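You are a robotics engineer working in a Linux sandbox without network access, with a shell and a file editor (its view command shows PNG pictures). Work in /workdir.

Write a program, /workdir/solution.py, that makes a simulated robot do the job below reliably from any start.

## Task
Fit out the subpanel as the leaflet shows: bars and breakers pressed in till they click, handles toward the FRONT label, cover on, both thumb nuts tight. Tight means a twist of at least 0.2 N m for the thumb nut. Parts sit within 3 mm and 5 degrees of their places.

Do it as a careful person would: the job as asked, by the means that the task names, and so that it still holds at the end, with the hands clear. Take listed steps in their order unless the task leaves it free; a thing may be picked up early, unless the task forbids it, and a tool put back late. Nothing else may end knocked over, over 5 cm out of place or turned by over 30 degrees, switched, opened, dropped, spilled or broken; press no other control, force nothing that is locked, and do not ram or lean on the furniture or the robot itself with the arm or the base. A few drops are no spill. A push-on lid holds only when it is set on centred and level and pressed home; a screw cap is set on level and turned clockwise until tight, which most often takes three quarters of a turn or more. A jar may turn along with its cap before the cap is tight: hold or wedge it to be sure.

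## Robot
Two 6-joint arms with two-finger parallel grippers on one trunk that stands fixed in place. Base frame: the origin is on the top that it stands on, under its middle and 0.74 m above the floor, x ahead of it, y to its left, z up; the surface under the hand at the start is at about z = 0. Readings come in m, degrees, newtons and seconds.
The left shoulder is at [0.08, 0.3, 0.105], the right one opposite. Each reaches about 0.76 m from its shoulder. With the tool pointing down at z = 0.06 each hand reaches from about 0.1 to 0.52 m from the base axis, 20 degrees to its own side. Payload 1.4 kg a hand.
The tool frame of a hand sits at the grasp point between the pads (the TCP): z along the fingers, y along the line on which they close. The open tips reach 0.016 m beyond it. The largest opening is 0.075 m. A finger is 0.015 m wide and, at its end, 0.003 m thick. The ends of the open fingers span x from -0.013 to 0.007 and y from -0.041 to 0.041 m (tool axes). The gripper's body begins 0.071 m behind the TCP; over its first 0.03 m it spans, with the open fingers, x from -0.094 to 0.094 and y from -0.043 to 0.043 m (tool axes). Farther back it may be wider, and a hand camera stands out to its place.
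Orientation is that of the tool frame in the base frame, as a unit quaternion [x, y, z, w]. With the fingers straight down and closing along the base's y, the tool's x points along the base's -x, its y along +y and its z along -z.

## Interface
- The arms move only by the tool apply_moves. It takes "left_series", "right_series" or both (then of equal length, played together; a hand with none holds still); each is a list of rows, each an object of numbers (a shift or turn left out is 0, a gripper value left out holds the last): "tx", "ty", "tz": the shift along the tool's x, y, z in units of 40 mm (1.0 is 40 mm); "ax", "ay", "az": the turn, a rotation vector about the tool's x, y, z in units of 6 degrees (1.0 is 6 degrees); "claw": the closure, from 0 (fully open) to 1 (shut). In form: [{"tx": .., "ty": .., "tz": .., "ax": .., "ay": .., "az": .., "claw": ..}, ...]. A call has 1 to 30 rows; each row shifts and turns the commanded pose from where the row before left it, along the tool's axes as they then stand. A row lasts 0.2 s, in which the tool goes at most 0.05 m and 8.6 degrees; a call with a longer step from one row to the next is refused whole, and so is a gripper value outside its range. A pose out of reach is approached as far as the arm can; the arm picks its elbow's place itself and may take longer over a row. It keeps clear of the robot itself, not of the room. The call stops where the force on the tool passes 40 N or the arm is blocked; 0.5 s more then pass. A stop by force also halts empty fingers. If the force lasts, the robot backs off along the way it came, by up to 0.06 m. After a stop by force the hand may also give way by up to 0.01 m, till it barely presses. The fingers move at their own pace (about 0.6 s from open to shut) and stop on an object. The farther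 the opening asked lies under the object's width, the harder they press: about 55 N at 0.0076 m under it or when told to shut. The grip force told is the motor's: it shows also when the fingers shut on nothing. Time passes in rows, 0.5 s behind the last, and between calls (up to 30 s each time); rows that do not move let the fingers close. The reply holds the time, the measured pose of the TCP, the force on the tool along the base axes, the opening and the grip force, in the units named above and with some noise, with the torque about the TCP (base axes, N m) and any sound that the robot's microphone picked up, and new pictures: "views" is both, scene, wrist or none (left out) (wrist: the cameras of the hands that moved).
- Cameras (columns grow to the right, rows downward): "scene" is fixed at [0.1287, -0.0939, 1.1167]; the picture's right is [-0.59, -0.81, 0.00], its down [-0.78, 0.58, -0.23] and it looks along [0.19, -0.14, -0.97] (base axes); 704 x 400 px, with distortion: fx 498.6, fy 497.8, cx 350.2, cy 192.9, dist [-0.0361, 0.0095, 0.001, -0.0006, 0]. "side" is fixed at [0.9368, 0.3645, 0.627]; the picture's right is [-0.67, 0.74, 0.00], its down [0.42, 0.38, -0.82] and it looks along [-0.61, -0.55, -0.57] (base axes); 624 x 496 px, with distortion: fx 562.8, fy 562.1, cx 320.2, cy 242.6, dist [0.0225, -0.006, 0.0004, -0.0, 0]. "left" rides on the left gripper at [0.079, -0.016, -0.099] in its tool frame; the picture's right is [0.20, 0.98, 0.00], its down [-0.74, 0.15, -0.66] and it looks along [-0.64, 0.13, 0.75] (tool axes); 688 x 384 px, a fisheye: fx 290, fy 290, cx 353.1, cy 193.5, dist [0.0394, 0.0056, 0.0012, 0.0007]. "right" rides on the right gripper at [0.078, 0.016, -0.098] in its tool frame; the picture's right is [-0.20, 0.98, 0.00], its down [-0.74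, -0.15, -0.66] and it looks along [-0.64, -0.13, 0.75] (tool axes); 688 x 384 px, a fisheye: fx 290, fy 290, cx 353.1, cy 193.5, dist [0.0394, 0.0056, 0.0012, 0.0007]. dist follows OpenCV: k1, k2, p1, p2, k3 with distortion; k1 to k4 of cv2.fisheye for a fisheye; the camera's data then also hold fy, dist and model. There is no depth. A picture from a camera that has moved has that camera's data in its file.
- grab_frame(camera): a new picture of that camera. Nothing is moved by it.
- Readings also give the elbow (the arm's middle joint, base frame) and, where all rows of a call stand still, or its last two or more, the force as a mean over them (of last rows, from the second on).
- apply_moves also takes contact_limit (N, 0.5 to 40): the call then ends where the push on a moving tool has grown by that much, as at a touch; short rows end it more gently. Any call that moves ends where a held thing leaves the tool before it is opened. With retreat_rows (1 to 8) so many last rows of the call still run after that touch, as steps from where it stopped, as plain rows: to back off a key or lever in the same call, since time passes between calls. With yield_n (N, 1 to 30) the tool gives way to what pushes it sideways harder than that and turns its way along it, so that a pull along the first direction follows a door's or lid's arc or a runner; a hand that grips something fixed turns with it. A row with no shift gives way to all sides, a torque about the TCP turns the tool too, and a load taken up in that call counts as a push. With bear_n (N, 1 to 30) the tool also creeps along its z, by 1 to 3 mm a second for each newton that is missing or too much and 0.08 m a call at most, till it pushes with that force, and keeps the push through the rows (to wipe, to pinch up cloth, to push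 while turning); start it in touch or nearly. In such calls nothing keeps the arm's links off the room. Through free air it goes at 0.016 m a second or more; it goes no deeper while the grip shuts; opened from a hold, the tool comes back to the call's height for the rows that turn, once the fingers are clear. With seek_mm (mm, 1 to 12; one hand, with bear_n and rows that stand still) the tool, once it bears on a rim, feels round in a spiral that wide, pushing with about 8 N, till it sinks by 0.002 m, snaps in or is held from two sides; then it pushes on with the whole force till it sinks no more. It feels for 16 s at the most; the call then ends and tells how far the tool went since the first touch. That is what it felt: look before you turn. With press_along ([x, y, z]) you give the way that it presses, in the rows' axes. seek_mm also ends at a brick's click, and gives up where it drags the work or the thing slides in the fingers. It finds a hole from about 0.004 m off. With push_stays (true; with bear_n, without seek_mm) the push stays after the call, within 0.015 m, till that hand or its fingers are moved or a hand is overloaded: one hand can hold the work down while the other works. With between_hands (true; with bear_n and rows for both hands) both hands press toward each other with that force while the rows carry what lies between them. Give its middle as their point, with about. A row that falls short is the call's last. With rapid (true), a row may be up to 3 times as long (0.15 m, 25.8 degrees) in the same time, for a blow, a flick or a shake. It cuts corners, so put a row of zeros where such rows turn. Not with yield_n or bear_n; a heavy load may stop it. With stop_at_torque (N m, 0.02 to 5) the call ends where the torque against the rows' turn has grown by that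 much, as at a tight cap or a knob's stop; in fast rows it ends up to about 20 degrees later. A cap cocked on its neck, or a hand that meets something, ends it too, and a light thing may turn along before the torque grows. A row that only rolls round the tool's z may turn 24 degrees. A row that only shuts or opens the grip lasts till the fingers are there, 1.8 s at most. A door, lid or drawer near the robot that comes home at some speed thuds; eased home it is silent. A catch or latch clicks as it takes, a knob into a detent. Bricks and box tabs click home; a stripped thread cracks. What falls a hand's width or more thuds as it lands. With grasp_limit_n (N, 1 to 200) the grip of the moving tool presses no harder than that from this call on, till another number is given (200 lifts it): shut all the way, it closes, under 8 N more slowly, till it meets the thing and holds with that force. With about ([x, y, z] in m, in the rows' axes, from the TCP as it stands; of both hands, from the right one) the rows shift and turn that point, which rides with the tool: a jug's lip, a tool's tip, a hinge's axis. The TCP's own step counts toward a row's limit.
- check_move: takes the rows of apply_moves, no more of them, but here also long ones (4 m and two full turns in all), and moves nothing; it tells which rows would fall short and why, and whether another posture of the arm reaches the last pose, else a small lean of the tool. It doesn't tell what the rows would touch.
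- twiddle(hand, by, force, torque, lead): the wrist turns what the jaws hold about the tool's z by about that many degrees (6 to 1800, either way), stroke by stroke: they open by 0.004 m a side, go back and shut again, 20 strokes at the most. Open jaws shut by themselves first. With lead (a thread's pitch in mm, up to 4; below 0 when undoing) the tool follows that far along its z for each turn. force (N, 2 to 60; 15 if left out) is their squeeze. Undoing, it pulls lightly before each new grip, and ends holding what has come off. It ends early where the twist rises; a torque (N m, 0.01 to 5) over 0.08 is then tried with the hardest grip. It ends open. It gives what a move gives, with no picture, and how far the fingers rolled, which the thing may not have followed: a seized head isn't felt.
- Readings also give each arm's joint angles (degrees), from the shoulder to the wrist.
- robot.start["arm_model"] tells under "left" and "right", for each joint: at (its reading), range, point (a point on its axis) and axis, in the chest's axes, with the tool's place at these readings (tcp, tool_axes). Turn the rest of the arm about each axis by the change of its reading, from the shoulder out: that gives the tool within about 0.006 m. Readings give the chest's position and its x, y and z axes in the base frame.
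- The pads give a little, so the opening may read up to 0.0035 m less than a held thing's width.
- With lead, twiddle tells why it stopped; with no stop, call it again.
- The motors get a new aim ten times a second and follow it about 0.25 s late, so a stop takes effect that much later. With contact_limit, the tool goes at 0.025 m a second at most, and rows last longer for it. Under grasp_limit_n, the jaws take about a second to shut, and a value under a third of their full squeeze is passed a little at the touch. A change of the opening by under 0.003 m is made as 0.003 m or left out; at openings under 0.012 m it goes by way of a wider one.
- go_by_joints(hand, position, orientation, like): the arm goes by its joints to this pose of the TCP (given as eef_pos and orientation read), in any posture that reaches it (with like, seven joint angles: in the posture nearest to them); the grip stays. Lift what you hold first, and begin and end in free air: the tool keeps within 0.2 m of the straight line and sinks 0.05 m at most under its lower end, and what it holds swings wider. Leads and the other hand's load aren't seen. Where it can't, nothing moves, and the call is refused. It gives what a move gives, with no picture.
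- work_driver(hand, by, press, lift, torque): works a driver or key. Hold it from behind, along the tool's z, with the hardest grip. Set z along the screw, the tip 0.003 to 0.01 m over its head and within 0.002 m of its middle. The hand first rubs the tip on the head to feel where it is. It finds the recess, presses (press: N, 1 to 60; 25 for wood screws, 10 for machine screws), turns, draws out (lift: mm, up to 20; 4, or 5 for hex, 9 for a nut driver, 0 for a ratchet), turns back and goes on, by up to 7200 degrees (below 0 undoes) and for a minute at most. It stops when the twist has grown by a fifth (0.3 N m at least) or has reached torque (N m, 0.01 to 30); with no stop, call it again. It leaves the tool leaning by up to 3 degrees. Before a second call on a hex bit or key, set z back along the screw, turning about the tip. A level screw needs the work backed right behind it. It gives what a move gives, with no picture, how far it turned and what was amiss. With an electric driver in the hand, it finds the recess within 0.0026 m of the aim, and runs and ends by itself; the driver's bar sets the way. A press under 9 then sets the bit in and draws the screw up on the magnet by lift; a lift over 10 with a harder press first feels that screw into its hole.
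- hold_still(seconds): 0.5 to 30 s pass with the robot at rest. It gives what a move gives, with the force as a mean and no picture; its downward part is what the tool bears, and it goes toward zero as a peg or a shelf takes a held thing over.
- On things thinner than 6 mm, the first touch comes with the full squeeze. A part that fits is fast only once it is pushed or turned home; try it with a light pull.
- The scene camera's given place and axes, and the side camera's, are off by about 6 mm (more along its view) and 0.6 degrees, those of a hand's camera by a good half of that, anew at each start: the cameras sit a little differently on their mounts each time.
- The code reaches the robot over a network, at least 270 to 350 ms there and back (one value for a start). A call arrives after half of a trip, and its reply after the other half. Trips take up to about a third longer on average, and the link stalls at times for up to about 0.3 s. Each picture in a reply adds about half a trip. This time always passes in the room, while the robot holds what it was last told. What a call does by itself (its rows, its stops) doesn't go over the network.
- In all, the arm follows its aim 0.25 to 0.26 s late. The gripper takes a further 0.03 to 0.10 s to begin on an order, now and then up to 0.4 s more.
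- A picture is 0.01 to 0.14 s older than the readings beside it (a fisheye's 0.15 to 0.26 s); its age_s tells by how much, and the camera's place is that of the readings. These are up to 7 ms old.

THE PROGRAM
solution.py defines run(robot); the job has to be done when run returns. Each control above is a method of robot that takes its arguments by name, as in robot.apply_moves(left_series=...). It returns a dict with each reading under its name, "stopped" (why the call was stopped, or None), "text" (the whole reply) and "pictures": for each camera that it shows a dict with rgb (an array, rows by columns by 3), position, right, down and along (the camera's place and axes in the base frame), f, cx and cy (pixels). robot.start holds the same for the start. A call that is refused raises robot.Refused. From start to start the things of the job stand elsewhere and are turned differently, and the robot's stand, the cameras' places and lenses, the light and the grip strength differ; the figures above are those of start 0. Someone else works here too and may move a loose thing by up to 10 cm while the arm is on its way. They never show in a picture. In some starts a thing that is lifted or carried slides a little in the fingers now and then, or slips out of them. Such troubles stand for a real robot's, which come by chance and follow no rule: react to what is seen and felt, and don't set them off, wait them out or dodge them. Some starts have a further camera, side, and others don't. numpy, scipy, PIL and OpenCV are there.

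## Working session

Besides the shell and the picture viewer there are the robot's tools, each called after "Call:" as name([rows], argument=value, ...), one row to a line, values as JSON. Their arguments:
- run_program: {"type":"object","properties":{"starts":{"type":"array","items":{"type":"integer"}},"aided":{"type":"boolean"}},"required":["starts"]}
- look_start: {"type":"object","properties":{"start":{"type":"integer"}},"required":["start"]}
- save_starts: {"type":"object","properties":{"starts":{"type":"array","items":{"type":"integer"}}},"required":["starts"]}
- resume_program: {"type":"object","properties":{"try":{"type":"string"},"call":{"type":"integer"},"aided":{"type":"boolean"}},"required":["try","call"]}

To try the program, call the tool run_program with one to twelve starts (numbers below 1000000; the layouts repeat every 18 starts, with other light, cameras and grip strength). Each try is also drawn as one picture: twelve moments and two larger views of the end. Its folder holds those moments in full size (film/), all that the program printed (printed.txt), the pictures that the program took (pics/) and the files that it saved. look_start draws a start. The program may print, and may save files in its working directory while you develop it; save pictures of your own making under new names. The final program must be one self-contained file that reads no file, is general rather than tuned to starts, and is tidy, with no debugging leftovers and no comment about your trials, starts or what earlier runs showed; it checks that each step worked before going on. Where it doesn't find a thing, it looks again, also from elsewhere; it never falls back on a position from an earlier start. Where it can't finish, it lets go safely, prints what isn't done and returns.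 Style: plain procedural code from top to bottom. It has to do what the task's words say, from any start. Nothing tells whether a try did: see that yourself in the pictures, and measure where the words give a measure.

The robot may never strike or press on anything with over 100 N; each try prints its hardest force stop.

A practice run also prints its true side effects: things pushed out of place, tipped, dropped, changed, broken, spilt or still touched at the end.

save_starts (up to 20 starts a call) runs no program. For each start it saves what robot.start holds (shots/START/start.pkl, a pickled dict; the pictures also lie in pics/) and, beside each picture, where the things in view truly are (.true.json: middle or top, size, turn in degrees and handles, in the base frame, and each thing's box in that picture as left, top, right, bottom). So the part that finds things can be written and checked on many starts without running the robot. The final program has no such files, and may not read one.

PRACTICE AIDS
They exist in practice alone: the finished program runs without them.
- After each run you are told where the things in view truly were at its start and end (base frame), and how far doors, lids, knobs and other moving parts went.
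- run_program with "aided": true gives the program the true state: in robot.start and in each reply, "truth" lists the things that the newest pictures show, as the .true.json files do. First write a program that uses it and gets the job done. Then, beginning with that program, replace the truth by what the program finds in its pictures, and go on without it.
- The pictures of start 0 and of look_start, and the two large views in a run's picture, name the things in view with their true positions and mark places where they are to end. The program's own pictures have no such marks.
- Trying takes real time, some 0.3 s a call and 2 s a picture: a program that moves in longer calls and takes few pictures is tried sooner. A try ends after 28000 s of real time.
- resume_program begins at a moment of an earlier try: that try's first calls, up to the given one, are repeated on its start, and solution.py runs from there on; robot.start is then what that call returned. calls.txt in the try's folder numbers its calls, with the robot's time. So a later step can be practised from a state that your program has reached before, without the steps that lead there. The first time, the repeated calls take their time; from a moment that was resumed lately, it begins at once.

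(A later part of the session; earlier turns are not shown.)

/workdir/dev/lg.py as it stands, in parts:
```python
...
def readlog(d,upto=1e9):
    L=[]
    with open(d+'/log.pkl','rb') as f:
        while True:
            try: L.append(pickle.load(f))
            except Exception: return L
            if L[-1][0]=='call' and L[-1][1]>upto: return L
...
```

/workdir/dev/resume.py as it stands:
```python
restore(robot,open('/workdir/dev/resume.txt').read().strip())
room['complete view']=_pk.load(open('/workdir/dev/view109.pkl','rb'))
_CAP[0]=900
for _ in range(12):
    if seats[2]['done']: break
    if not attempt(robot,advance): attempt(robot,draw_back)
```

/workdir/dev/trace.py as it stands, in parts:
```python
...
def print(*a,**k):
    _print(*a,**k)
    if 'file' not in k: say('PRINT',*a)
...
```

```bash
cd /workdir; cat src/30_belief.py src/90_main.py; cat /tmp/t6.py
```

```text
# ---------------------------------------------------------------- what is believed
# A frame has a pose in its parent (None: the base) and six entries in the filter for that pose's
# error. An arm's tool frame also has the joints' errors: for each joint an offset, and gains on
# its gravity torque, on the sign of that torque and on the side of its backlash.

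JOINT_ERROR_MEAN = np.array([[0, 0, 0, 0, 0, 0], [0, .07, 0, .33, .3, 0], [0, 0, 0, .07, .22, .1],
                             [-.1, -.02, -.02, -.03, -.05, -.01]])
JOINT_ERROR_SIGMA = np.array([[1, .8, .8, 2.5, 2.5, 3], [0, .04, .06, .12, .4, .1], [0, .05, .05, .1, .15, .25],
                              [.04, .02, .02, .03, .03, .03]])
TOOL_WANDER = spread(1.0, 1.0, 0.8, 0.2, 0.2, 0.25)

belief = {"covariance": np.zeros((0, 0)), "frames": []}
arms = {}
cameras = {}
things = []
seats = []


def grow_filter(covariance):
    """Make room in the filter for new errors and return their indices."""
    old, new = len(belief["covariance"]), len(covariance)
    belief["covariance"] = np.pad(belief["covariance"], (0, new))
    belief["covariance"][old:, old:] = covariance
    return np.arange(old, old + new)


def new_frame(parent, pose, covariance, **more):
    frame = {"parent": parent, "pose": pose, "at": grow_filter(covariance), **more}
    belief["frames"].append(frame)
    return frame


def reset_frame(frame, parent, pose, covariance):
    """Put a frame somewhere else and forget what was known about it."""
    frame.update(parent=parent, pose=pose)
    belief["covariance"][frame["at"]] = belief["covariance"][:, frame["at"]] = 0
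    loosen(frame, covariance)


def turn_frame(frame, turn):
    """Describe a symmetric thing by a frame that is turned so in it."""
    at, change = frame["at"], adjoint(inv(turn))
    frame["pose"] = frame["pose"] @ turn
    belief["covariance"][at] = change @ belief["covariance"][at]
    belief["covariance"][:, at] = belief["covariance"][:, at] @ change.T


def loosen(frame, covariance):
    belief["covariance"][np.ix_(frame["at"], frame["at"])] += covariance


def on_table(pose, millimetres, degrees):
    """Covariance, in its own frame, of a thing that may slide and turn on the table."""
    to_own = adjoint(inv(pose) @ shift(*pose[:3, 3]))
    return to_own @ spread(millimetres, millimetres, 0.15, 0.1, 0.1, degrees) @ to_own.T


def about_tcp(pose, *sigmas):
    """Covariance, in its own frame, of a held thing that may shift along and turn about the tool's axes."""
    to_own = adjoint(inv(pose))
    return to_own @ spread(*sigmas) @ to_own.T


def joint_features(arm, joints):
    torque = gravity_torques(links(arm["hand"], joints))
    return np.array([np.ones(6), torque, np.tanh(torque / 0.15), arm["lash"]])


def locate(frame):
    """Pose of a frame in the base, and its base-frame twist for each error in the filter."""
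    if frame is None:
        return np.eye(4), np.zeros((6, len(belief["covariance"])))
    pose, slope = locate(frame["parent"])
    if "joints" in frame:
        features = frame["features"]
        chain = links(frame["hand"], frame["joints"] + (frame["errors"] * features).sum(0))
        twists = np.radians(adjoint(pose) @ joint_twists(chain))
        slope[:, frame["errors_at"]] = (twists[:, None] * features).reshape(6, -1)
        pose = pose @ chain[-1]
    pose = pose @ frame["pose"]
    slope[:, frame["at"]] = adjoint(pose)
    return pose, slope


def where(frame):
    return locate(frame)[0]


def correct(errors):
    for frame in belief["frames"]:
        frame["pose"] = frame["pose"] @ from_twist(errors[frame["at"]])
        if "joints" in frame:
            frame["errors"] = frame["errors"] + errors[frame["errors_at"]].reshape(4, 6)


def relative(frame, camera):
    """Pose of a frame in a camera, and its twist in its own axes for each error in the filter."""
    (pose, slope), (eye, eye_slope) = locate(frame), locate(camera)
    return inv(eye) @ pose, adjoint(inv(pose)) @ (slope - eye_slope)


def learn(frame, camera, fit):
    """Take a fitted pose of a frame in a camera into the filter."""
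    slope = relative(frame, camera)[1]
    gain = belief["covariance"] @ slope.T @ inv(fit["prior"])
    covariance = belief["covariance"] - gain @ (fit["prior"] - fit["posterior"]) @ gain.T
    belief["covariance"] = (covariance + covariance.T) / 2
    for _ in range(2):
        correct(gain @ to_twist(inv(relative(frame, camera)[0]) @ fit["pose"]))


def read_tool(reply, hand):
    pose = shift(*reply[hand + "_eef_pos"])
    pose[:3, :3] = Rotation.from_quat(reply[hand + "_orientation"]).as_matrix()
    return pose


def read_joints(reply, hand):
    """Joint angles from the readings, with their rounding evened out against the tool's pose."""
    told, side = reply[hand + "_joint angles"], SIDE[hand]
    joints = np.array([-side * told[0], told[1], told[3], told[4], side * (told[5] - 90), -side * told[6]])
    tool, read = forward(hand, joints), read_tool(reply, hand)
    miss = np.r_[read[:3, 3] - tool[:3, 3], to_twist(read @ inv(tool))[3:], np.zeros(6)]
    weight = np.repeat([1 / 6e-5, 1 / 9e-4, 1 / 7e-4, 1 / 7e-4], 3)
    slope = np.r_[jacobian(hand, joints), np.eye(6)]
    return joints + np.degrees(np.linalg.lstsq(slope * weight[:, None], miss * weight, rcond=None)[0])


def picture_pose(picture):
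    pose = shift(*picture["position"])
    u, _, v = np.linalg.svd(np.array([picture["right"], picture["down"], picture["along"]]).T)
    pose[:3, :3] = u @ v
    return pose


def set_up(start):
    """Begin the filter with both arms and all cameras as they are read at the start."""
    belief.update(covariance=np.zeros((0, 0)), frames=[])
    things.clear()
    cameras.clear()
    for hand in SIDE:
        foot = shift(*shoulder(hand)[:2])
        about_foot = adjoint(foot)
        base = new_frame(None, foot @ spin(Y, -0.8) @ inv(foot),
                         about_foot @ spread(8, 4, 2, 0.3, 0.7, 0.2) @ about_foot.T)
        arm = arms[hand] = new_frame(base, np.eye(4), TOOL_WANDER, hand=hand, joints=read_joints(start, hand),
                                     errors=JOINT_ERROR_MEAN.copy(), lash=np.zeros(6), sag=np.zeros(6),
                                     aim=read_tool(start, hand), adrift=True, holds=None, grasp=None, latched=False,
                                     width=None)
        arm["errors_at"] = grow_filter(np.diag(JOINT_ERROR_SIGMA.ravel() ** 2))
    for name, picture in start["pictures"].items():
        if name in arms:
            mount = inv(read_tool(start, name)) @ picture_pose(picture)
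            cameras[name] = new_frame(arms[name], mount, spread(2.5, 2.5, 5, 0.35, 0.35, 0.35))
        else:
            cameras[name] = new_frame(None, picture_pose(picture), spread(5, 5, 10, 0.5, 0.5, 0.5))
    take_readings(start)


def take_readings(reply):
    """Follow the arms to their new readings; what was known of a tool's wander fades as it moves."""
    for hand, arm in arms.items():
        joints = read_joints(reply, hand)
        distance, angle = apart(forward(hand, arm["joints"]), forward(hand, joints))
        kept = np.exp(-distance / 0.15 - angle / 45)
        belief["covariance"][arm["at"]] *= kept
        belief["covariance"][:, arm["at"]] *= kept
        loosen(arm, (1 - kept ** 2) * TOOL_WANDER)
        arm["pose"] = from_twist(kept * to_twist(arm["pose"]))
        arm["lash"] = np.clip(arm["lash"] + (joints - arm["joints"]) / 0.1, -1, 1)
        arm.update(joints=joints, features=joint_features(arm, joints), told=reply[hand + "_joint angles"])
        width = reply[hand + "_width"]
        if arm["width"] is None or abs(width - arm["width"]) > 2e-4:
            arm.update(width=width, shape=gripper_shape(width))


def joints_for(arm, pose):
    """The joint readings at which the tool truly has this pose (or these poses, near each other)."""
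    joints = inverse(arm["hand"], inv(arm["parent"]["pose"]) @ pose @ inv(arm["pose"]))
    flat = joints.reshape(-1, 6)
    reached = flat[np.isfinite(flat).all(1)]
    features = joint_features(arm, reached[len(reached) // 2]) if len(reached) else arm["features"]
    return joints - (arm["errors"] * features).sum(0)


def tool_at(arm, joints):
    """The true poses of the tool at these joint readings."""
    offset = (arm["errors"] * arm["features"]).sum(0)
    return arm["parent"]["pose"] @ forward(arm["hand"], joints + offset) @ arm["pose"]


# ---------------------------------------------------------------- the job

PATIENCE = 24  # moves in a row that may pass without a part getting into its seat
LOOKS_IN_VAIN = 200  # after so many a part is taken to be gone


def relabel():
    """A breaker for which no seat is left was taken for another colour; it gets a closer look before it is fitted."""
    for part in loose_parts():
        kinds = [kind for kind in wanted_kinds() if family(kind) == family(part["kind"])]
        if kinds and part["kind"] not in kinds:
            part.update(kind=kinds[0], shape=SHAPES[kinds[0]])


def next_plan():
    """A plan for a part that has fallen onto others, for one that is due, or for one that stands in its way."""
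    fallen = [part for part in loose_parts() if part["fallen"]]
    due = [part for part in loose_parts() if is_due(part)]
    others = [part for part in loose_parts() if not is_due(part) and part["kind"] != "cover"]
    near = [part for part in others if any(apart(where(part), where(d))[0] < 0.11 for d in due)]
    return choose_plan(fallen) or makeshift_plan(fallen) or choose_plan(due) or choose_plan(near) or makeshift_plan(due)


def deliver(robot, arm):
    """Take the held part to its seat, or set it down so that it is easier to fetch for that."""
    goal = choose_goal(arm)
    if not goal["seat"]:
        set_down(robot, arm, goal["pose"])
        return
    tries = len(goal["seat"]["failures"])
    goal["aside"] = shift(*circle(0.001 * (tries > 1), 7)[3 * tries % 7])  # in case the camera keeps erring one way
    goal["seat"]["failures"].append((arm["hand"], grasp_in_use(arm)["number"]))
    if goal["seat"]["kind"] == "nut":
        start_nut(robot, arm, goal)
        tighten(robot, arm, goal["seat"])
    else:
        fit_in(robot, arm, goal)


def advance(robot):
    """Do the next thing that the job needs."""
    if not room["surveyed"] or not enclosure():
        survey(robot)
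    if not enclosure():
        raise Setback("the enclosure is not found")
    loose_nuts = [seat for seat in seats if seat["part"] and not seat["done"]]
    if loose_nuts:
        tighten(robot, return_to_nut(robot, loose_nuts[0]), loose_nuts[0])
        return
    if not any(arm["holds"] for arm in arms.values()):
        relabel()
        plan = next_plan()
        if plan is None:
            for part in filter(is_due, loose_parts()):
                refute(part)
            room["surveyed"] = False
            raise Setback("no part that is due is found within reach")
        pick(robot, plan)
    deliver(robot, next(arm for arm in arms.values() if arm["holds"]))


def draw_back(robot):
    """Get the hands clear of whatever they were working on."""
    for arm in arms.values():
        if not is_parked(arm):
            move(robot, arm, arm["joints"], load=UNLOADED)
            if not arm["holds"]:
                send(robot, arm, [], claw=claw_for(arm["width"] + 0.012), still=2, grasp_limit_n=FULL_GRIP)
            lift(robot, arm, max(0.02, 0.13 - where(arm)[Z, 3]))
            if arm["holds"]:
                look(robot, arm, [arm["holds"]])


def attempt(robot, action, *arguments):
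    """Carry out an action and tell whether it went through."""
    try:
        action(robot, *arguments)
    except (Setback, ValueError, robot.Refused) as trouble:
        print("Setback:", trouble)
        return False
    return True


def work(robot):
    idle = 0
    while idle < PATIENCE and len(room["in vain"]) < LOOKS_IN_VAIN and not all(seat["done"] for seat in seats):
        done = sum(seat["done"] for seat in seats)
        if not attempt(robot, advance):
            attempt(robot, draw_back)
        idle = 0 if sum(seat["done"] for seat in seats) > done else idle + 1


def run(robot):
    set_up(robot.start)
    seats[:] = list_seats()
    room["fixed"] = np.full(MAP_SIZE, TALL, np.float32)
    for hand, arm in arms.items():
        sight(robot.start["pictures"][hand], cameras[hand], arm)
    work(robot)
    for arm in arms.values():
        if arm["holds"]:
            attempt(robot, set_down, arm, arm["holds"]["taken from"])
        attempt(robot, park, arm)
    undone = [seat["kind"] for seat in seats if not seat["done"]]
    print("Not done: " + ", ".join(undone) if undone else "The subpanel is fitted out.")


exec(open('/workdir/dev/rp.py').read())
R=Run('046:118',120)
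for e in R.L:
    if e[0]=='fit' and e[3] in('hand','enclosure') and e[2]!='scene': print(e[1],e[2],e[3],f"su {e[4]['support']:.2f} n {e[4]['count']:.0f} sur {e[4]['surprise']:.1f}",e[4]['good'])
```

```bash
cd /workdir; cat src/55_motion.py; cat dev/rp.py; cat dev/hooks.py
```

```text
# ---------------------------------------------------------------- moving

UNLOADED = np.zeros(6)
DOWNWARD = np.array([0, 0, -1.0, 0, 0, 0])


class Setback(Exception):
    """A step did not go as planned."""


def claw_for(width):
    return float(np.clip(1 - width / 0.075, 0, 1))


def keep_above(place, radius):
    """Leave room for a stray part around a place till the table has been surveyed again."""
    room.update(fixed=np.maximum(room["fixed"], draw_blocks([pillar(place, radius, 0.1)])), surveyed=False)


def lose(thing):
    """Give up a thing's place."""
    keep_above(where(thing)[:2, 3], 0.13 + thing["shape"]["radius"])
    for other in things:
        other["lost"] |= other is thing or other["parent"] is thing
    for arm in arms.values():
        if arm["holds"] is thing:
            arm["holds"], thing["fell at"] = None, where(thing)[:2, 3]
            reset_frame(thing, None, where(thing), MODEL_ERROR)


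def last_place(thing):
    """Where a lost thing left the fingers or, if it didn't, where it was last thought to be."""
    return thing.get("fell at", where(thing)[:2, 3])


def follow(arm, reply):
    """Take in a reply. Where the robot has dropped the pose that it was told, aim on from where it stands."""
    take_readings(reply)
    if reply["stopped"]:
        arm.update(aim=read_tool(reply, arm["hand"]), adrift=True)
    elif "out of reach" in reply["text"]:
        arm.update(aim=forward(arm["hand"], arm["joints"] + arm["sag"]), adrift=True)
    for sound in re.findall("snap|click|pop", " ".join(re.findall("heard:.*", reply["text"]))):
        arm["latched"] = sound != "pop"
    if arm["holds"] and arm["width"] < 0.5 * arm["grasp"]["width"]:
        lose(arm["holds"])
        raise Setback("a part has slipped out of the fingers")


def send(robot, arm, aims, claw=None, still=0, **options):
    """Command the tool through these poses, one row each. Returns the last reply."""
    rows = []
    for aim in [*aims, *[aims[-1] if len(aims) else arm["aim"]] * still]:
        twist = to_twist(inv(arm["aim"]) @ aim)
        rows.append(dict(zip(("tx", "ty", "tz", "ax", "ay", "az"),
                             map(float, np.r_[twist[:3] / 0.04, np.degrees(twist[3:]) / 6]))))
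        arm["aim"] = aim
    if claw is not None:
        rows[0]["claw"] = claw
    while rows:
        now, rows = rows[:30], rows[30:]
        reply = robot.apply_moves(**{arm["hand"] + "_series": now}, **options)
        follow(arm, reply)
        if reply["stopped"] or "out of reach" in reply["text"]:
            break
    return reply


def paced(arm, commands, step):
    """Poses for joint commands, spaced evenly by at most a step a row and eased at both ends."""
    start = inverse(arm["hand"], arm["aim"])
    path = np.r_[[start if np.isfinite(start).all() else arm["joints"]], commands]
    path = np.concatenate([path[:1]] + [np.linspace(a, b, int(np.abs(b - a).max() / 3) + 2)[1:]
                                        for a, b in zip(path, path[1:])])
    poses = forward(arm["hand"], path)
    moves = np.array([apart(a, b) for a, b in zip(poses, poses[1:])])
    length = np.r_[0, np.cumsum(np.maximum(moves[:, 0] / step, moves[:, 1] / min(7.5, 400 * step)) + 1e-9)]
    strides = np.r_[0.5, np.ones(int(length[-1])), 0.5, 0.2]
    marks = np.cumsum(strides) / strides.sum() * length[-1]
    return forward(arm["hand"], np.array([np.interp(marks, length, angles) for angles in path.T]).T)


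def move(robot, arm, way, step=0.035, load=None, **options):
    """Take the joints through these readings, making up for their sag and friction.

    With load (force and torque about the TCP in base axes, one or one for each reading) the tool bears on what
    it touches. Without, it is in free air, and how far it falls short is remembered as sag.
    """
    way = np.atleast_2d(way)
    strides = np.diff(np.r_[[arm["joints"]], way], axis=0)
    if not (np.abs(strides) < 90).all():
        raise Setback("a pose is out of reach")
    heading = np.clip(strides / 0.04, -1, 1)
    commands = way + arm["sag"] + STICTION * heading
    if load is not None:
        commands = commands + load @ jacobian(arm["hand"], way[-1]) / STIFFNESS
    commands = np.clip(commands, JOINT_LOW + (0, 0, 15, 0, 0, 0) + 0.3, JOINT_HIGH - 0.3)
    reply = send(robot, arm, paced(arm, commands, step), **options)
    if load is None:
        if reply["stopped"]:
            raise Setback("the arm was stopped on its way: " + str(reply["stopped"]))
        miss = commands[-1] - STICTION * heading[-1] - arm["sag"] - arm["joints"]
        arm["sag"] = np.clip(arm["sag"] + miss * np.abs(heading[-1]) * (np.abs(miss).max() < 5), -5, 5)
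        arm["adrift"] |= np.abs(miss).max() > 2.5
    return reply


def glide(robot, arm, goal, step=0.012, **options):
    """Move the tool straight to a pose."""
    way = joints_for(arm, between(where(arm), goal))
    if room_in_joints(way[-1]) < -2:
        raise Setback("a pose is out of reach")
    return move(robot, arm, way[np.isfinite(way).all(1)], step, **options)


def lift(robot, arm, rise, **options):
    """Raise the tool straight up, leaning it only as far as the joints demand; failing that, by the shoulder."""
    here = where(arm)
    way = [raised(arm, here, height) for height in np.linspace(0, rise, int(rise / 0.012) + 2)[1:]]
    way = [joints for joints in way if joints is not None] or arm["joints"] - (0, 120 * rise, 0, 0, 0, 0)
    return move(robot, arm, way, 0.015, **options)


def realign(robot, arm):
    """Tell an arm in free air its aim outright, since a stop leaves that aim known only roughly."""
    aim = arm["aim"]
    try:
        reply = robot.go_by_joints(hand=arm["hand"], position=aim[:3, 3].tolist(), like=list(arm["told"]),
                                   orientation=Rotation.from_matrix(aim[:3, :3]).as_quat().tolist())
    except robot.Refused:
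        return
    arm["adrift"] = False
    follow(arm, reply)
    arm["sag"] = np.clip(np.nan_to_num(inverse(arm["hand"], aim) - arm["joints"]), -2, 2)


def travel(robot, arm, goal, rise=0.0, **options):
    """Take the tool to a pose, or to so much above it, by a way that is clear of everything."""
    if arm["adrift"]:
        realign(robot, arm)
    way = find_way(arm, goal, rise)
    if way is None:
        raise Setback("no clear way was found")
    move(robot, arm, way, **options)
    if apart(where(arm), tool_at(arm, way[-1]))[0] > 0.04:
        raise Setback("the arm did not get to where it was sent")


def slack_of(thing):
    """How far a thing may have slid, in the fingers or on what it rests on, since it was last seen."""
    if is_held(thing):
        return about_tcp(thing["pose"], 3, 0.3, 3, 0.3 if thing["kind"] in BARS else 1, 6, 1)
    turn = 0.01 if is_round(thing["kind"], where(thing)) else 0.25 / thing["shape"]["radius"]
    return on_table(where(thing), 4, turn) + spread(1, 1, 1.5, turn / 4, turn / 4, 0.01)


def is_central(thing, camera):
    """Whether a thing lies well within a hand camera's view."""
    x, y, z = transform(relative(thing, camera)[0], thing["shape"]["middle"])
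    return abs(x) < 1.3 * z + thing["shape"]["radius"] / 3 and abs(y) < 0.6 * z + thing["shape"]["radius"] / 3


def look(robot, arm, wanted=()):
    """Take a picture with the hand's camera and learn from all that it shows. Returns it and the wanted fits."""
    picture = send(robot, arm, [], still=1, views="wrist")["pictures"][arm["hand"]]
    camera = cameras[arm["hand"]]
    if not arm["holds"] and arm["width"] > 0.01:
        sight(picture, camera, arm)
    fits = [sight(picture, camera, thing, slack_of(thing)) for thing in wanted]
    fits = [fit if not fit or fit["good"] else sight(picture, camera, thing, 12 * slack_of(thing))
            for thing, fit in zip(wanted, fits)]
    others = [t for t in things if not t["lost"] and not any(t is w for w in wanted) and is_central(t, camera)]
    others.sort(key=lambda t: norm(relative(t, camera)[0][:3, 3]) / t["shape"]["radius"])
    for thing in others[:4 - len(wanted)]:
        sight(picture, camera, thing)
    return picture, fits


exec(open('/workdir/dev/lg.py').read().split("if __name__")[0])
import gzip
def restore(f):
    b,a,c,t,r,s,sh=pickle.load(gzip.open(f,'rb'));seats[:]=s;SHAPES['enclosure']=sh;belief.update(b);arms.update(a);cameras.update(c);things[:]=t;room.update(r);room['fixed']=room['fixed'].astype(np.float32)
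class Run:
    def __init__(s,spec,upto=1e9): s.d=rundir(*spec.split(':'));s.L=readlog(s.d,upto);s.M=picmap(s.d,s.L);s.C={e[1]:e for e in s.L if e[0]=='call'}
    def goto(s,cp): restore(f'{s.d}/cp_{cp}.pkl');s.n=cp
    def upto(s,n):
        for k in range(s.n+1,n+1):
            if 'left_eef_pos' in s.C[k][4]: take_readings(s.C[k][4])
        s.n=n
        return next((load(f) for f in s.M.get(n,{}).values()),None)
def near(kind,xy=(0,0)): return min((t for t in things if t['kind']==kind),key=lambda t:norm(where(t)[:2,3]-xy))
def sig(f): return (np.sqrt(np.diag(f))*np.r_[[1000]*3,[57.3]*3]).round(2)

# ================= development hooks =================
import pickle as _pk, time as _tm
np.set_printoptions(precision=2,suppress=True,linewidth=200)
_LOG=[];_N=[0];_FITS=[]
def mm(T): t=to_twist(T);return np.r_[t[:3]*1000,np.degrees(t[3:])].round(2)
def kind_of(t):
    n=t['name']
    return n.split()[0] if 'breaker' in n or 'bar' in n else 'enclosure' if 'enclosure' in n else 'cover' if 'cover' in n else 'nut' if 'nut' in n else None
def tpose(t,flip=0):
    R=spin(Z,t['yaw'])
    if t['tilt']>45: R=R@(spin(X,90 if flip else -90) if 'bar' in t['name'] else spin(Y,90 if flip else -90))
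    return shift(*t['centre'])@R@shift(z=-t['size'][2]/2)
class _Spy:
    def __init__(s,robot): s._r=robot;s.start=robot.start;s.Refused=robot.Refused;_pk.dump(('start',{a:b for a,b in robot.start.items() if a!='pictures'}),open('log.pkl','ab'))
    def __getattr__(s,name):
        f=getattr(s._r,name)
        def g(**k):
            r=f(**k);_N[0]+=1
            for c,p in r.get('pictures',{}).items(): p['call']=_N[0];p['name']=c
            with open('log.pkl','ab') as o: _pk.dump(('call',_N[0],name,k,dict({a:b for a,b in r.items() if a!='pictures'},cams=list(r.get('pictures',{})))),o)
            return r
        return g
_sight=sight
def sight(picture,camera,frame,*a,**k):
    fit=_sight(picture,camera,frame,*a,**k)
    if fit:
        with open('log.pkl','ab') as o: _pk.dump(('fit',picture.get('call',0),picture.get('name'),frame.get('kind','hand'),dict(fit,edges=dict(points=fit['edges']['points'].astype(np.float32)))),o)
    return fit
```

```bash
cd /workdir; cat src/20_shapes.py; OMP_NUM_THREADS=1 python /tmp/t6.py | head -60
```

```text
# ---------------------------------------------------------------- shapes
# A part's frame: x to the right along the panel, y to the rear, z up from its underside.

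TABLE, STEEL, SILVER, BLACK = (150, 146, 135), (122, 125, 132), (138, 140, 146), (42, 42, 44)
WHITE, BRASS, COPPER, FINGER = (188, 183, 173), (125, 92, 25), (110, 45, 20), (62, 62, 63)
PAINT = {"red": (170, 35, 28), "blue": (30, 75, 150), "yellow": (185, 150, 20), "green": (45, 125, 55)}
SLOT_PITCH = 25.4
BREAKER_ROW = ("green", "red", "red", "blue", "yellow", "blue", "blue", "red", "yellow", "red", "blue")


def solid(corners, colour):
    """A convex solid from its corners."""
    points = np.array(corners, float) / 1000
    hull = ConvexHull(points)
    planes, face = np.unique(np.round(hull.equations, 5) + 0.0, axis=0, return_inverse=True)
    edges = {tuple(sorted(np.delete(triangle, k))) for i, triangle in enumerate(hull.simplices)
             for k in range(3) if face[i] != face[hull.neighbors[i, k]]}
    middle = (points.max(0) + points.min(0)) / 2
    return {"points": points, "planes": planes, "edges": points[np.array(sorted(edges))], "middle": middle,
            "radius": norm(points - middle, axis=1).max(), "colour": np.array(colour, float)}


def box(xs, ys, zs, colour):
    return solid(list(itertools.product(xs, ys, zs)), colour)


def circle(radius, corners):
    angles = np.arange(corners) * 2 * np.pi / corners
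    return radius * np.c_[np.cos(angles), np.sin(angles)]


def post(x, y, radius, zs, colour, corners=12):
    return solid([(x + a, y + b, z) for a, b in circle(radius, corners) for z in zs], colour)


def assemble(solids):
    """A shape made of convex solids, with the arrays that drawing it needs."""
    points = np.concatenate([s["points"] for s in solids])
    middle = (points.max(0) + points.min(0)) / 2
    return {"solids": solids, "points": points, "middle": middle, "radius": norm(points - middle, axis=1).max(),
            "edges": np.concatenate([s["edges"] for s in solids]),
            "owner": np.concatenate([[k] * len(s["edges"]) for k, s in enumerate(solids)]),
            "middles": np.array([s["middle"] for s in solids]), "radii": np.array([s["radius"] for s in solids])}


def enclosure_shape():
    solids = [box((-167, 167), (-84, 84), (0, 4.4), (68, 68, 70)),
              box((-157, 157), (-37.5, 37.5), (4.4, 10), BLACK),
              box((-152, 152), (-53.7, -45), (4.4, 4.6), (100, 97, 92))]
    for k in range(12):
        x = (k - 5.5) * SLOT_PITCH
        solids.append(box((x - 1.1, x + 1.1), (-9, 9), (10, 20.3), COPPER))
    rail = ((37.5, 4.4), (37.5, 17.1), (39.5, 21.8), (44, 21.8), (44, 4.4))
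    for s, colour in ((-1, (50, 150, 70)), (1, WHITE)):
        solids += [box((-168, 168), (s * 82.1, s * 84.9), (0, 52), STEEL),
                   box((s * 165.2, s * 168), (-84.9, 84.9), (0, 52), STEEL),
                   solid([(x, s * y, z) for x in (-157.8, 157.8) for y, z in rail], BLACK),
                   post(s * 150, s * 64, 7.4, (4.4, 52), STEEL),
                   post(s * 150, s * 64, 3.1, (52, 66), SILVER)]
        for end in (-1, 1):
            x, y = s * 30 + end * 36.3, s * 62
            length = (x - 8.4, x + 8.4)
            solids += [box(length, (y - 8.7, y + 8.7), (4.4, 30.2), colour),
                       box((x + end * 4, x + end * 8.4), (y - 8.7, y + 8.7), (30.2, 35), colour),
                       box(length, (y - 8.7, y - 5.3), (30.2, 35), colour),
                       box(length, (y + 5.3, y + 8.7), (30.2, 35), colour)]
    return assemble(solids)


def breaker_shape(colour):
    slots = (-SLOT_PITCH / 2, SLOT_PITCH / 2) if colour == "green" else (0.0,)
    extra = slots[-1]
    half = 11.8 + extra
    walls = [[(-half, 13), (-half, 2), (2 - half, 0)]]
    for x in slots:
        walls += [[(x + s * 1.5, 13), (x + s * 1.5, 2.5), (x + s * 3, 0)] for s in (-1, 1)]
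    walls.append([(half, 13), (half, 2), (half - 2, 0)])
    feet = [solid([(x, y, z) for x, z in a + b for y in (-37, 37)], BLACK) for a, b in zip(walls[::2], walls[1::2])]
    return assemble(feet + [box((-half, half), (-37, 37), (13, 40), BLACK),
                            box((-half, half), (-21.9, 21.9), (40, 56.1), BLACK),
                            box((-10.5 - extra, 10.5 + extra), (-19.2, 5.5), (56.1, 56.4), PAINT[colour]),
                            box((-7 - extra, 7 + extra), (-14.6, -6.2), (56.1, 65.8), PAINT[colour]),
                            box((-7.5, 7.5), (7.8, 18.7), (56.1, 56.4), WHITE)])


def bar_shape(metal, screws):
    solids = [box((-40, 40), (-4.9, 4.9), (0, 14.5), metal)]
    for x in np.arange(-3, 4) * 11.1:
        solids += [post(x, 0, 3.2, (14.5, 16.5), screws, 8),
                   solid([(x + a, y, 6.3 + b) for a, b in circle(2.05, 8) for y in (-5, 5)], (25, 25, 25))]
    return assemble(solids)


def cover_shape():
    solids = []
    for s in (-1, 1):
        solids += [box((-170, 170), (s * 23.1, s * 87), (0, 3), STEEL),
                   box((s * 154, s * 170), (-23.1, 23.1), (0, 3), STEEL),
                   box((-29.2, 29.2), (s * 52.6, s * 63.6), (3, 17.8), BLACK)]
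    return assemble(solids)


def nut_shape():
    return assemble([post(0, 0, 12.55, (4.5, 16), BRASS, 18), post(0, 0, 7, (0, 4.5), BRASS),
                     post(0, 0, 2.7, (-0.1, 16.1), (20, 15, 5))])


# Sections of a finger in the tool frame: z, the span in x, and the span in y from its pad outward.
FINGER_SECTIONS = ((15.6, (-5.4, 6.5), (0.0, 2.7)), (-9.0, (-26.2, 6.2), (0.5, 7.1)),
                   (-43.5, (-58.7, 6.8), (3.2, 20.6)), (-60.0, (-94.0, 7.5), (3.2, 24.0)))


def gripper_shape(width):
    solids = [box((-94, 12), (-66, 66), (-95, -57), FINGER)]
    for s in (-1, 1):
        sections = [[(x, s * (500 * width + y), z) for x in xs for y in ys] for z, xs, ys in FINGER_SECTIONS]
        solids += [solid(a + b, FINGER) for a, b in zip(sections, sections[1:])]
    return assemble(solids)


SHAPES = {"enclosure": enclosure_shape(), "cover": cover_shape(), "nut": nut_shape(),
          "brass": bar_shape(BRASS, PAINT["green"]), "silver": bar_shape(SILVER, SILVER),
          **{colour: breaker_shape(colour) for colour in PAINT}}


0 None hand su 0.92 n 445 sur 1.8 True
0 None hand su 0.43 n 410 sur 3.1 True
9 left hand su 0.85 n 298 sur 1.3 True
9 left enclosure su 0.56 n 3010 sur 0.7 True
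11 left hand su 0.95 n 405 sur 1.3 True
11 left enclosure su 0.64 n 3098 sur 1.2 True
13 left hand su 0.77 n 345 sur 1.1 True
13 left enclosure su 0.56 n 2425 sur 1.2 True
17 right hand su 0.25 n 414 sur 0.5 False
17 right enclosure su 0.45 n 1860 sur 2.9 True
19 right hand su 0.67 n 252 sur 1.2 True
19 right enclosure su 0.55 n 3044 sur 6.5 False
21 right hand su 0.38 n 414 sur 1.3 False
23 right hand su 0.28 n 415 sur 1.2 False
25 right hand su 0.46 n 415 sur 1.2 True
27 right hand su 0.19 n 415 sur 0.5 False
29 right hand su 0.46 n 415 sur 1.4 True
31 right hand su 0.44 n 411 sur 1.3 True
36 left hand su 0.58 n 396 sur 0.5 True
36 left enclosure su 0.46 n 478 sur 1.1 True
41 right hand su 0.30 n 306 sur 1.0 False
41 right enclosure su 0.57 n 1478 sur 2.4 True
43 right hand su 0.24 n 415 sur 1.5 False
47 left hand su 0.97 n 398 sur 0.8 True
47 left enclosure su 0.67 n 1971 sur 0.9 True
52 right hand su 0.01 n 393 sur 1.4 False
57 right hand su 0.04 n 355 sur 0.1 False
59 right hand su 0.02 n 355 sur 0.2 False
61 right hand su 0.02 n 355 sur 0.5 False
77 right hand su 0.54 n 363 sur 1.6 True
79 right hand su 0.47 n 420 sur 0.8 True
81 right hand su 0.57 n 361 sur 1.0 True
84 left hand su 0.91 n 427 sur 0.6 True
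84 left enclosure su 0.69 n 1150 sur 1.0 True
88 right hand su 0.30 n 420 sur 0.8 False
92 left hand su 0.85 n 455 sur 1.4 True
92 left enclosure su 0.72 n 764 sur 1.3 True
95 right hand su 0.38 n 144 sur 0.9 False
95 right enclosure su 0.54 n 3631 sur 4.7 True
97 right hand su 0.42 n 420 sur 1.1 True
101 left hand su 0.99 n 455 sur 0.5 True
105 right hand su 0.50 n 407 sur 1.0 True
107 right hand su 0.56 n 342 sur 0.8 True
109 right hand su 0.32 n 352 sur 1.1 False
109 right enclosure su 0.49 n 2512 sur 7.4 False
111 right hand su 0.28 n 284 sur 0.8 False
113 right hand su 0.13 n 231 sur 2.3 False
113 right enclosure su 0.41 n 1321 sur 8.2 False
118 left hand su 0.94 n 359 sur 0.7 True
118 left enclosure su 0.64 n 1856 sur 1.3 True
120 left hand su 0.91 n 396 sur 0.6 True
```

```bash
cd /workdir; cat > /tmp/t7.py <<'E'
exec(open('/workdir/dev/rp.py').read())
import glob,os
for d in sorted(glob.glob('runs/04[3-6]_start*')+glob.glob('runs/038_start*')+glob.glob('runs/03[67]_start*')):
    if not os.path.exists(d+'/log.pkl'): continue
    try: L=readlog(d,1e9)
    except Exception as ex: print(d,ex);continue
    F=[e for e in L if e[0]=='fit' and e[3]=='hand']
    if len(F)<4: continue
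    out=d[5:]
    for i,h in enumerate(('left','right')):
        s=np.array([e[4]['support'] for e in F if e[2]==h])
        if len(s)==0: continue
        out+=f" | {h} start {F[i][4]['support']:.2f} sur {F[i][4]['surprise']:.1f} first {s[:3].round(2)} q10 {np.quantile(s,.1):.2f} med {np.median(s):.2f}"
    print(out)
E
OMP_NUM_THREADS=1 python /tmp/t7.py
```

```text
037_start105 | left start 0.92 sur 1.3 first [0.72 0.93 0.62] q10 0.64 med 0.91 | right start 0.92 sur 1.5 first [0.68 0.89 0.52] q10 0.65 med 0.92
037_start79 | left start 0.98 sur 2.0 first [0.88 0.81 0.71] q10 0.83 med 0.93 | right start 0.77 sur 0.8 first [0.45 0.82 0.63] q10 0.64 med 0.90
037_start80 | left start 0.97 sur 2.3 first [0.79 0.95 0.65] q10 0.68 med 0.91 | right start 0.98 sur 1.8 first [0.78 0.84 0.44] q10 0.71 med 0.94
037_start81 | left start 0.95 sur 2.3 first [0.92 0.74 0.69] q10 0.66 med 0.92 | right start 0.99 sur 1.2 first [0.92 0.79 0.68] q10 0.71 med 0.94
037_start82 | left start 0.90 sur 2.5 first [0.89 0.96 0.76] q10 0.65 med 0.91 | right start 0.33 sur 3.8 first [0.41 0.78 0.38] q10 0.47 med 0.83
037_start83 | left start 0.99 sur 1.2 first [0.84 0.95 0.39] q10 0.84 med 0.98 | right start 0.99 sur 0.7 first [0.68 0.84 0.56] q10 0.70 med 0.93
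037_start90 | left start 0.97 sur 2.2 first [0.83 0.74 0.74] q10 0.75 med 0.95 | right start 0.75 sur 2.3 first [0.63 0.85 0.52] q10 0.62 med 0.92
037_start93 | left start 0.85 sur 1.1 first [0.93 0.79 0.65] q10 0.66 med 0.91 | right start 0.74 sur 1.6 first [0.9  0.81 0.61] q10 0.67 med 0.90
038_start100 | left start 0.94 sur 1.2 first [0.89 0.99 0.89] q10 0.84 med 0.92 | right start 0.42 sur 3.5 first [0.76 0.83 0.6 ] q10 0.68 med 0.93
038_start123 | left start 0.97 sur 1.2 first [0.72 0.69 0.82] q10 0.70 med 0.89 | right start 0.94 sur 1.7 first [0.92 0.95 0.78] q10 0.58 med 0.90
038_start84 | left start 0.97 sur 1.2 first [0.84 0.98 0.82] q10 0.54 med 0.83 | right start 0.98 sur 1.2 first [0.58 0.92 0.75] q10 0.67 med 0.89
038_start85 | left start 0.97 sur 1.6 first [0.94 0.74 0.82] q10 0.74 med 0.93 | right start 0.99 sur 1.4 first [0.92 0.75 0.76] q10 0.76 med 0.91
038_start86 | left start 0.90 sur 2.6 first [0.98 0.78 0.77] q10 0.77 med 0.92 | right start 0.97 sur 0.7 first [0.98 0.72 0.79] q10 0.66 med 0.90
038_start91 | left start 0.90 sur 1.6 first [0.76 0.96 0.49] q10 0.48 med 0.82 | right start 0.93 sur 1.5 first [0.82 0.95 0.62] q10 0.61 med 0.88
038_start98 | left start 0.87 sur 1.7 first [0.83 0.85 0.64] q10 0.62 med 0.84 | right start 0.96 sur 1.6 first [0.77 0.78 0.44] q10 0.57 med 0.91
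038_start99 | left start 0.92 sur 1.8 first [0.92 0.77 0.7 ] q10 0.76 med 0.88 | right start 0.99 sur 0.5 first [0.9  0.78 0.7 ] q10 0.74 med 0.93
043_start200 | left start 0.94 sur 1.1 first [0.94 0.8  0.85] q10 0.74 med 0.90 | right start 0.96 sur 1.5 first [0.93 0.75 0.62] q10 0.73 med 0.91
043_start201 | left start 0.83 sur 1.2 first [0.72 0.69 0.51] q10 0.67 med 0.84 | right start 0.69 sur 1.3 first [0.91 0.76 0.57] q10 0.57 med 0.80
043_start202 | left start 1.00 sur 2.3 first [0.8  0.91 0.63] q10 0.57 med 0.78 | right start 0.78 sur 1.6 first [0.81 0.86 0.46] q10 0.61 med 0.87
043_start203 | left start 0.94 sur 2.7 first [0.72 0.83 0.63] q10 0.65 med 0.71 | right start 0.98 sur 1.7 first [0.7  0.86 0.49] q10 0.66 med 0.89
043_start204 | left start 0.98 sur 2.0 first [0.84 0.82 0.76] q10 0.79 med 0.95 | right start 0.58 sur 2.1 first [0.66 0.76 0.52] q10 0.50 med 0.84
043_start205 | left start 0.98 sur 2.4 first [0.86 0.87 0.7 ] q10 0.86 med 0.93 | right start 0.69 sur 1.2 first [0.56 0.73 0.7 ] q10 0.63 med 0.91
043_start206 | left start 0.91 sur 1.3 first [0.79 0.94 0.74] q10 0.79 med 0.86 | right start 1.00 sur 1.1 first [0.63 0.83 0.53] q10 0.65 med 0.90
043_start207 | left start 0.94 sur 2.3 first [0.89 0.7  0.74] q10 0.66 med 0.94 | right start 0.99 sur 2.0 first [0.88 0.75 0.57] q10 0.63 med 0.91
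044_start102 | left start 0.97 sur 1.4 first [0.81 0.96 0.54] q10 0.82 med 0.94 | right start 0.95 sur 2.0 first [0.66 0.97 0.77] q10 0.70 med 0.91
044_start103 | left start 0.87 sur 1.8 first [0.91 0.67 0.55] q10 0.56 med 0.89 | right start 0.98 sur 1.6 first [0.97 0.76 0.53] q10 0.53 med 0.72
044_start104 | left start 0.86 sur 2.5 first [0.88 0.66 0.49] q10 0.65 med 0.92 | right start 1.00 sur 1.6 first [0.96 0.68 0.74] q10 0.68 med 0.88
044_start106 | left start 0.93 sur 2.0 first [0.84 0.92 0.87] q10 0.80 med 0.88 | right start 0.57 sur 2.6 first [0.52 0.8  0.57] q10 0.64 med 0.92
044_start107 | left start 0.99 sur 1.9 first [0.76 0.79 0.65] q10 0.66 med 0.83 | right start 0.93 sur 2.3 first [0.66 0.75 0.54] q10 0.50 med 0.65
044_start108 | left start 0.99 sur 1.8 first [0.78 0.66 0.7 ] q10 0.73 med 0.93 | right start 0.69 sur 2.7 first [0.54 0.74 0.4 ] q10 0.61 med 0.86
044_start109 | left start 0.93 sur 1.8 first [0.84 0.95 0.52] q10 0.75 med 0.87 | right start 0.80 sur 2.2 first [0.77 0.91 0.6 ] q10 0.64 med 0.85
044_start110 | left start 0.92 sur 2.2 first [0.85 0.77 0.77] q10 0.75 med 0.95 | right start 1.00 sur 2.2 first [0.9  0.79 0.56] q10 0.63 med 0.90
045_start109 | right start 0.92 sur 0.7 first [0.87 0.92 0.9 ] q10 0.61 med 0.90
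046_start111 | left start 0.92 sur 1.8 first [0.87 0.8  0.73] q10 0.74 med 0.93 | right start 0.71 sur 1.1 first [0.83 0.79 0.58] q10 0.72 med 0.90
046_start112 | left start 0.98 sur 1.5 first [0.77 0.91 0.45] q10 0.66 med 0.82 | right start 0.97 sur 1.4 first [0.79 0.81 0.51] q10 0.73 med 0.91
046_start113 | left start 0.95 sur 1.7 first [0.82 0.94 0.76] q10 0.54 med 0.82 | right start 0.99 sur 1.7 first [0.71 0.89 0.59] q10 0.72 med 0.92
046_start114 | left start 0.99 sur 2.1 first [0.85 0.8  0.72] q10 0.70 med 0.84 | right start 0.59 sur 1.0 first [0.68 0.78 0.53] q10 0.57 med 0.85
046_start115 | left start 0.98 sur 1.8 first [0.78 0.55 0.59] q10 0.70 med 0.91 | right start 0.70 sur 1.8 first [0.45 0.76 0.41] q10 0.55 med 0.86
046_start116 | left start 0.92 sur 2.9 first [0.84 0.92 0.72] q10 0.71 med 0.92 | right start 0.98 sur 1.2 first [0.7  0.82 0.49] q10 0.64 med 0.90
046_start117 | left start 0.83 sur 1.9 first [0.82 0.61 0.68] q10 0.61 med 0.87 | right start 0.97 sur 1.4 first [0.82 0.74 0.58] q10 0.61 med 0.83
046_start118 | left start 0.92 sur 1.8 first [0.85 0.95 0.77] q10 0.82 med 0.91 | right start 0.43 sur 3.1 first [0.25 0.67 0.38] q10 0.03 med 0.38
```

```bash
cd /workdir; ls runs/046_start118 | head -40; cat dev/lg.py | head -60; cat dev/trace.py | head -80
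```

```text
calls.txt
cp_0.pkl
cp_113.pkl
cp_127.pkl
cp_175.pkl
cp_253.pkl
cp_263.pkl
cp_266.pkl
cp_277.pkl
cp_285.pkl
cp_297.pkl
cp_305.pkl
cp_313.pkl
cp_321.pkl
cp_326.pkl
cp_329.pkl
cp_337.pkl
cp_346.pkl
cp_356.pkl
cp_364.pkl
cp_372.pkl
cp_380.pkl
cp_383.pkl
cp_386.pkl
cp_398.pkl
cp_401.pkl
cp_414.pkl
cp_422.pkl
cp_429.pkl
cp_432.pkl
cp_442.pkl
cp_450.pkl
cp_460.pkl
cp_468.pkl
cp_471.pkl
cp_479.pkl
cp_480.pkl
cp_483.pkl
cp_484.pkl
cp_487.pkl
exec(open('/workdir/dev/lib.py').read())
def rundir(n,s=None): return sorted(glob.glob(f'/workdir/runs/{int(n):03d}_start{"*" if s is None else s}'))[0]
def readlog(d,upto=1e9):
    L=[]
    with open(d+'/log.pkl','rb') as f:
        while True:
            try: L.append(pickle.load(f))
            except Exception: return L
            if L[-1][0]=='call' and L[-1][1]>upto: return L
def picmap(d,L):
    F=sorted(glob.glob(d+'/pics/*.png'),key=lambda f:int(os.path.basename(f).split('_')[0]));M={0:{}};Q={}
    for f in F:
        n,cam=os.path.basename(f)[:-4].split('_')[:2]
        if int(n)==0: M[0][cam]=f
        else: Q.setdefault(cam,[]).append(f)
    for e in L:
        if e[0]=='call':
            for cam in e[4].get('cams',[]):
                if Q.get(cam): M.setdefault(e[1],{})[cam]=Q[cam].pop(0)
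    return M
def view(specs,cols=2,z=1.1,box=None,out='v/m1.png',plain=False,on=None,r=70):
    """specs: list of (dir, calls); on='bra' crops round that kind's fit."""
    ims=[];lab=[]
    for d,calls in specs:
        L=readlog(d,max(calls));M=picmap(d,L)
        for c in calls:
            for cam,f in M.get(c,{}).items():
                E=[e for e in L if e[0]=='fit' and e[1]==c and e[2]==cam];p=load(f);b=box
                if on:
                    e=[e for e in E if e[3].startswith(on)];e=min(e,key=lambda e:norm(e[4]['pose'][:3,3])) if e else None
                    m=project(p,transform(e[4]['pose'],e[4]['edges']['points'].mean(0))) if e else np.array([344,200]);m=np.clip(m,(r*1.3,r),(688-r*1.3,384-r));b=(m[0]-r*1.3,m[1]-r,m[0]+r*1.3,m[1]+r)
                for pl in ((True,False) if plain=='both' else (plain,)):
                    ims.append(draw(p,[] if pl else [e[4] for e in E],z,b));lab.append(f'{c} {cam[0]} '+' '.join(f"{e[3][:2]}{e[4]['support']:.2f}" for e in E))
    mont(ims,cols,1,out,lab)
if __name__=='__main__' and sys.argv[0].endswith('lg.py'):
    A=sys.argv[1:];specs=[]
    while A and '=' not in A[0]: specs.append((rundir(*A[0].split(':')),[int(x) for x in A[1].split(',')]));A=A[2:]
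    view(specs,**eval('dict('+' '.join(A)+')'))
import traceback as _tb, glob as _gl
_T0=_tm.time();_LAST={};_CAP=[4200]
def say(*a):
    with open('trace.txt','a') as o: print(f'[{_N[0]}]',*a,file=o)
def checkpoint(name):
    r=dict(room,fixed=room['fixed'].astype(np.float16));r.pop('complete view')
    import gzip;_pk.dump((belief,arms,cameras,things,r,seats,SHAPES['enclosure']),gzip.open(f'cp_{_N[0]}.pkl','wb',1))
def restore(robot,f):
    import gzip;b,a,c,t,r,s,sh=_pk.load(gzip.open(f,'rb'));seats[:]=s;SHAPES['enclosure']=sh;belief.update(b);arms.update(a);cameras.update(c);things[:]=t;room.update(r);room['fixed']=room['fixed'].astype(np.float32);[a.setdefault('latched',False) for a in arms.values()]
    if robot is not None and 'left_eef_pos' in robot.start: take_readings(robot.start)
def stance_of(k,T): return int(np.argmax([st[2,:3]@T[2,:3] for st in STANCES[k]]))
def xy(T): return (T[:2,3]*1000).round().astype(int)
def r1(v): return np.round(v,1).tolist()
def wrap(name,before=None,after=None):
    f=globals()[name]
    def g(*a,**k):
        if before: before(*a,**k)
        r=f(*a,**k)
        if after: after(r,*a,**k)
        return r
    globals()[name]=g
def _plan(robot,p):
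    checkpoint('');part=p['part'];g=p['grasp']
    say(f"== {part['kind']} st{stance_of(part['kind'],where(part))} {xy(where(part))} {p['arm']['hand']} g{g['number']}/{apart(p['approach'],g['pose'])[1]:.0f} cost {p['cost']:.1f} real {_tm.time()-_T0:.0f} cpu {_tm.process_time():.0f} t {_LAST.get('t',0):.0f}")
wrap('pick',_plan)
wrap('survey',lambda r:(checkpoint(''),say('== survey',missing_kinds())),lambda o,r:say('surveyed, missing',missing_kinds(),f"real {_tm.time()-_T0:.0f}"))
wrap('adopt',None,lambda t,view,f:say('found',f['kind'],t['kind'],stance_of(f['kind'],f['stance']),stance_of(t['kind'],where(t)),xy(where(t)@shift(*t['shape']['middle'])),f"su {f['support']:.2f} sc {f['score']:.2f}"))
wrap('choose_goal',None,lambda g,a:(checkpoint(''),say(' goal',[s is g['seat'] for s in seats].index(True) if g['seat'] else f"table st{stance_of(a['holds']['kind'],g['pose'])} {xy(g['pose'])}",'in hand',r1(mm(a['holds']['pose']@a['grasp']['pose'])))))
wrap('look',None,lambda r,robot,arm,wanted=():wanted and say('  look',' '.join(f"{t['kind'][:3]} {f['support']:.2f}/{f['surprise']:.1f}/{f['count']:.0f}{'' if f['good'] else ' BAD'}" if f else t['kind'][:3]+' NONE' for t,f in zip(wanted,r[1]))))
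wrap('offset_from',None,lambda r,*a:say('  off',r1(np.r_[r[:3]*1000,np.degrees(r[3:])])))
wrap('close_on',lambda robot,arm,part,grasp,*a:say('  down',r1(mm(inv(where(part)@grasp['pose'])@where(arm)))),lambda r,robot,arm,*a:say('  width',arm['width']))
wrap('bear_on',None,lambda r,robot,arm,poses,force,*a,**k:say('  bear',r1(force),'F',r.get(arm['hand']+'_force'),'off',r1(mm(inv(where(enclosure())@np.reshape(poses,(-1,4,4))[-1])@where(arm['holds'])))))
wrap('lose',lambda t:say('LOST',t['kind'],(where(t)[:3,3]*1000).round()))
wrap('draw_back',lambda r:(checkpoint(''),say('== draw back')))
wrap('inspect',lambda r,p,roll:say('  inspect',(p*1000).round(),roll))
wrap('tighten',lambda *a:(checkpoint(''),say('== tighten')))
_take=take_readings
def take_readings(r):
    _take(r);_LAST['t']=r['t']
    for l in r.get('text','').splitlines():
        if (l.split(':')[0] not in r or 'out of reach' in l or l.startswith('heard') or l.startswith('stopped')) and not l.startswith('chest') and 'joints allow' not in l and l.strip(): say('  >>',l[:170])
    if _tm.time()-_T0>_CAP[0]: raise SystemExit
_print=print
def print(*a,**k):
    _print(*a,**k)
    if 'file' not in k: say('PRINT',*a)
_run=run
def run(robot):
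    robot=_Spy(robot)
    try:
        if robot.start.get('t',1)>0:
            exec(open('/workdir/dev/resume.py').read(),globals(),dict(robot=robot))
        else: _run(robot)
    except SystemExit: say('CAP')
    except Exception:
        say(_tb.format_exc());raise
    finally: checkpoint('');say(f"END real {_tm.time()-_T0:.0f} cpu {_tm.process_time():.0f} t {_LAST.get('t',0):.0f}")
_move=move
def move(robot,arm,way,step=.035,load=None,**k):
    r=_move(robot,arm,way,step,load,**k)
    if "stop_at_torque" in k or (k.get("still")==2 and load is not None): say('  twist',None if load is None else r1(load[5]*10),'j6',r1(arm['joints'][5]),r[arm['hand']+'_wrist_torque'],r[arm['hand']+'_force'],'w',arm['width'],[r1(mm(s['part']['pose'])[:3]) for s in seats if s['kind']=='nut' and s['part'] and not s['done']])
    return r
wrap('likeliest_pose',None,lambda r,whole,views,part,place:(checkpoint(''),say('== recover',part['kind'],len(views),f'score {r[1]:.2f} up',r1(r[0][2,:3]),(1000*transform(r[0],part['shape']['middle'])).round())))
wrap('makeshift_plan',None,lambda r,parts:r and say('  makeshift'))
```

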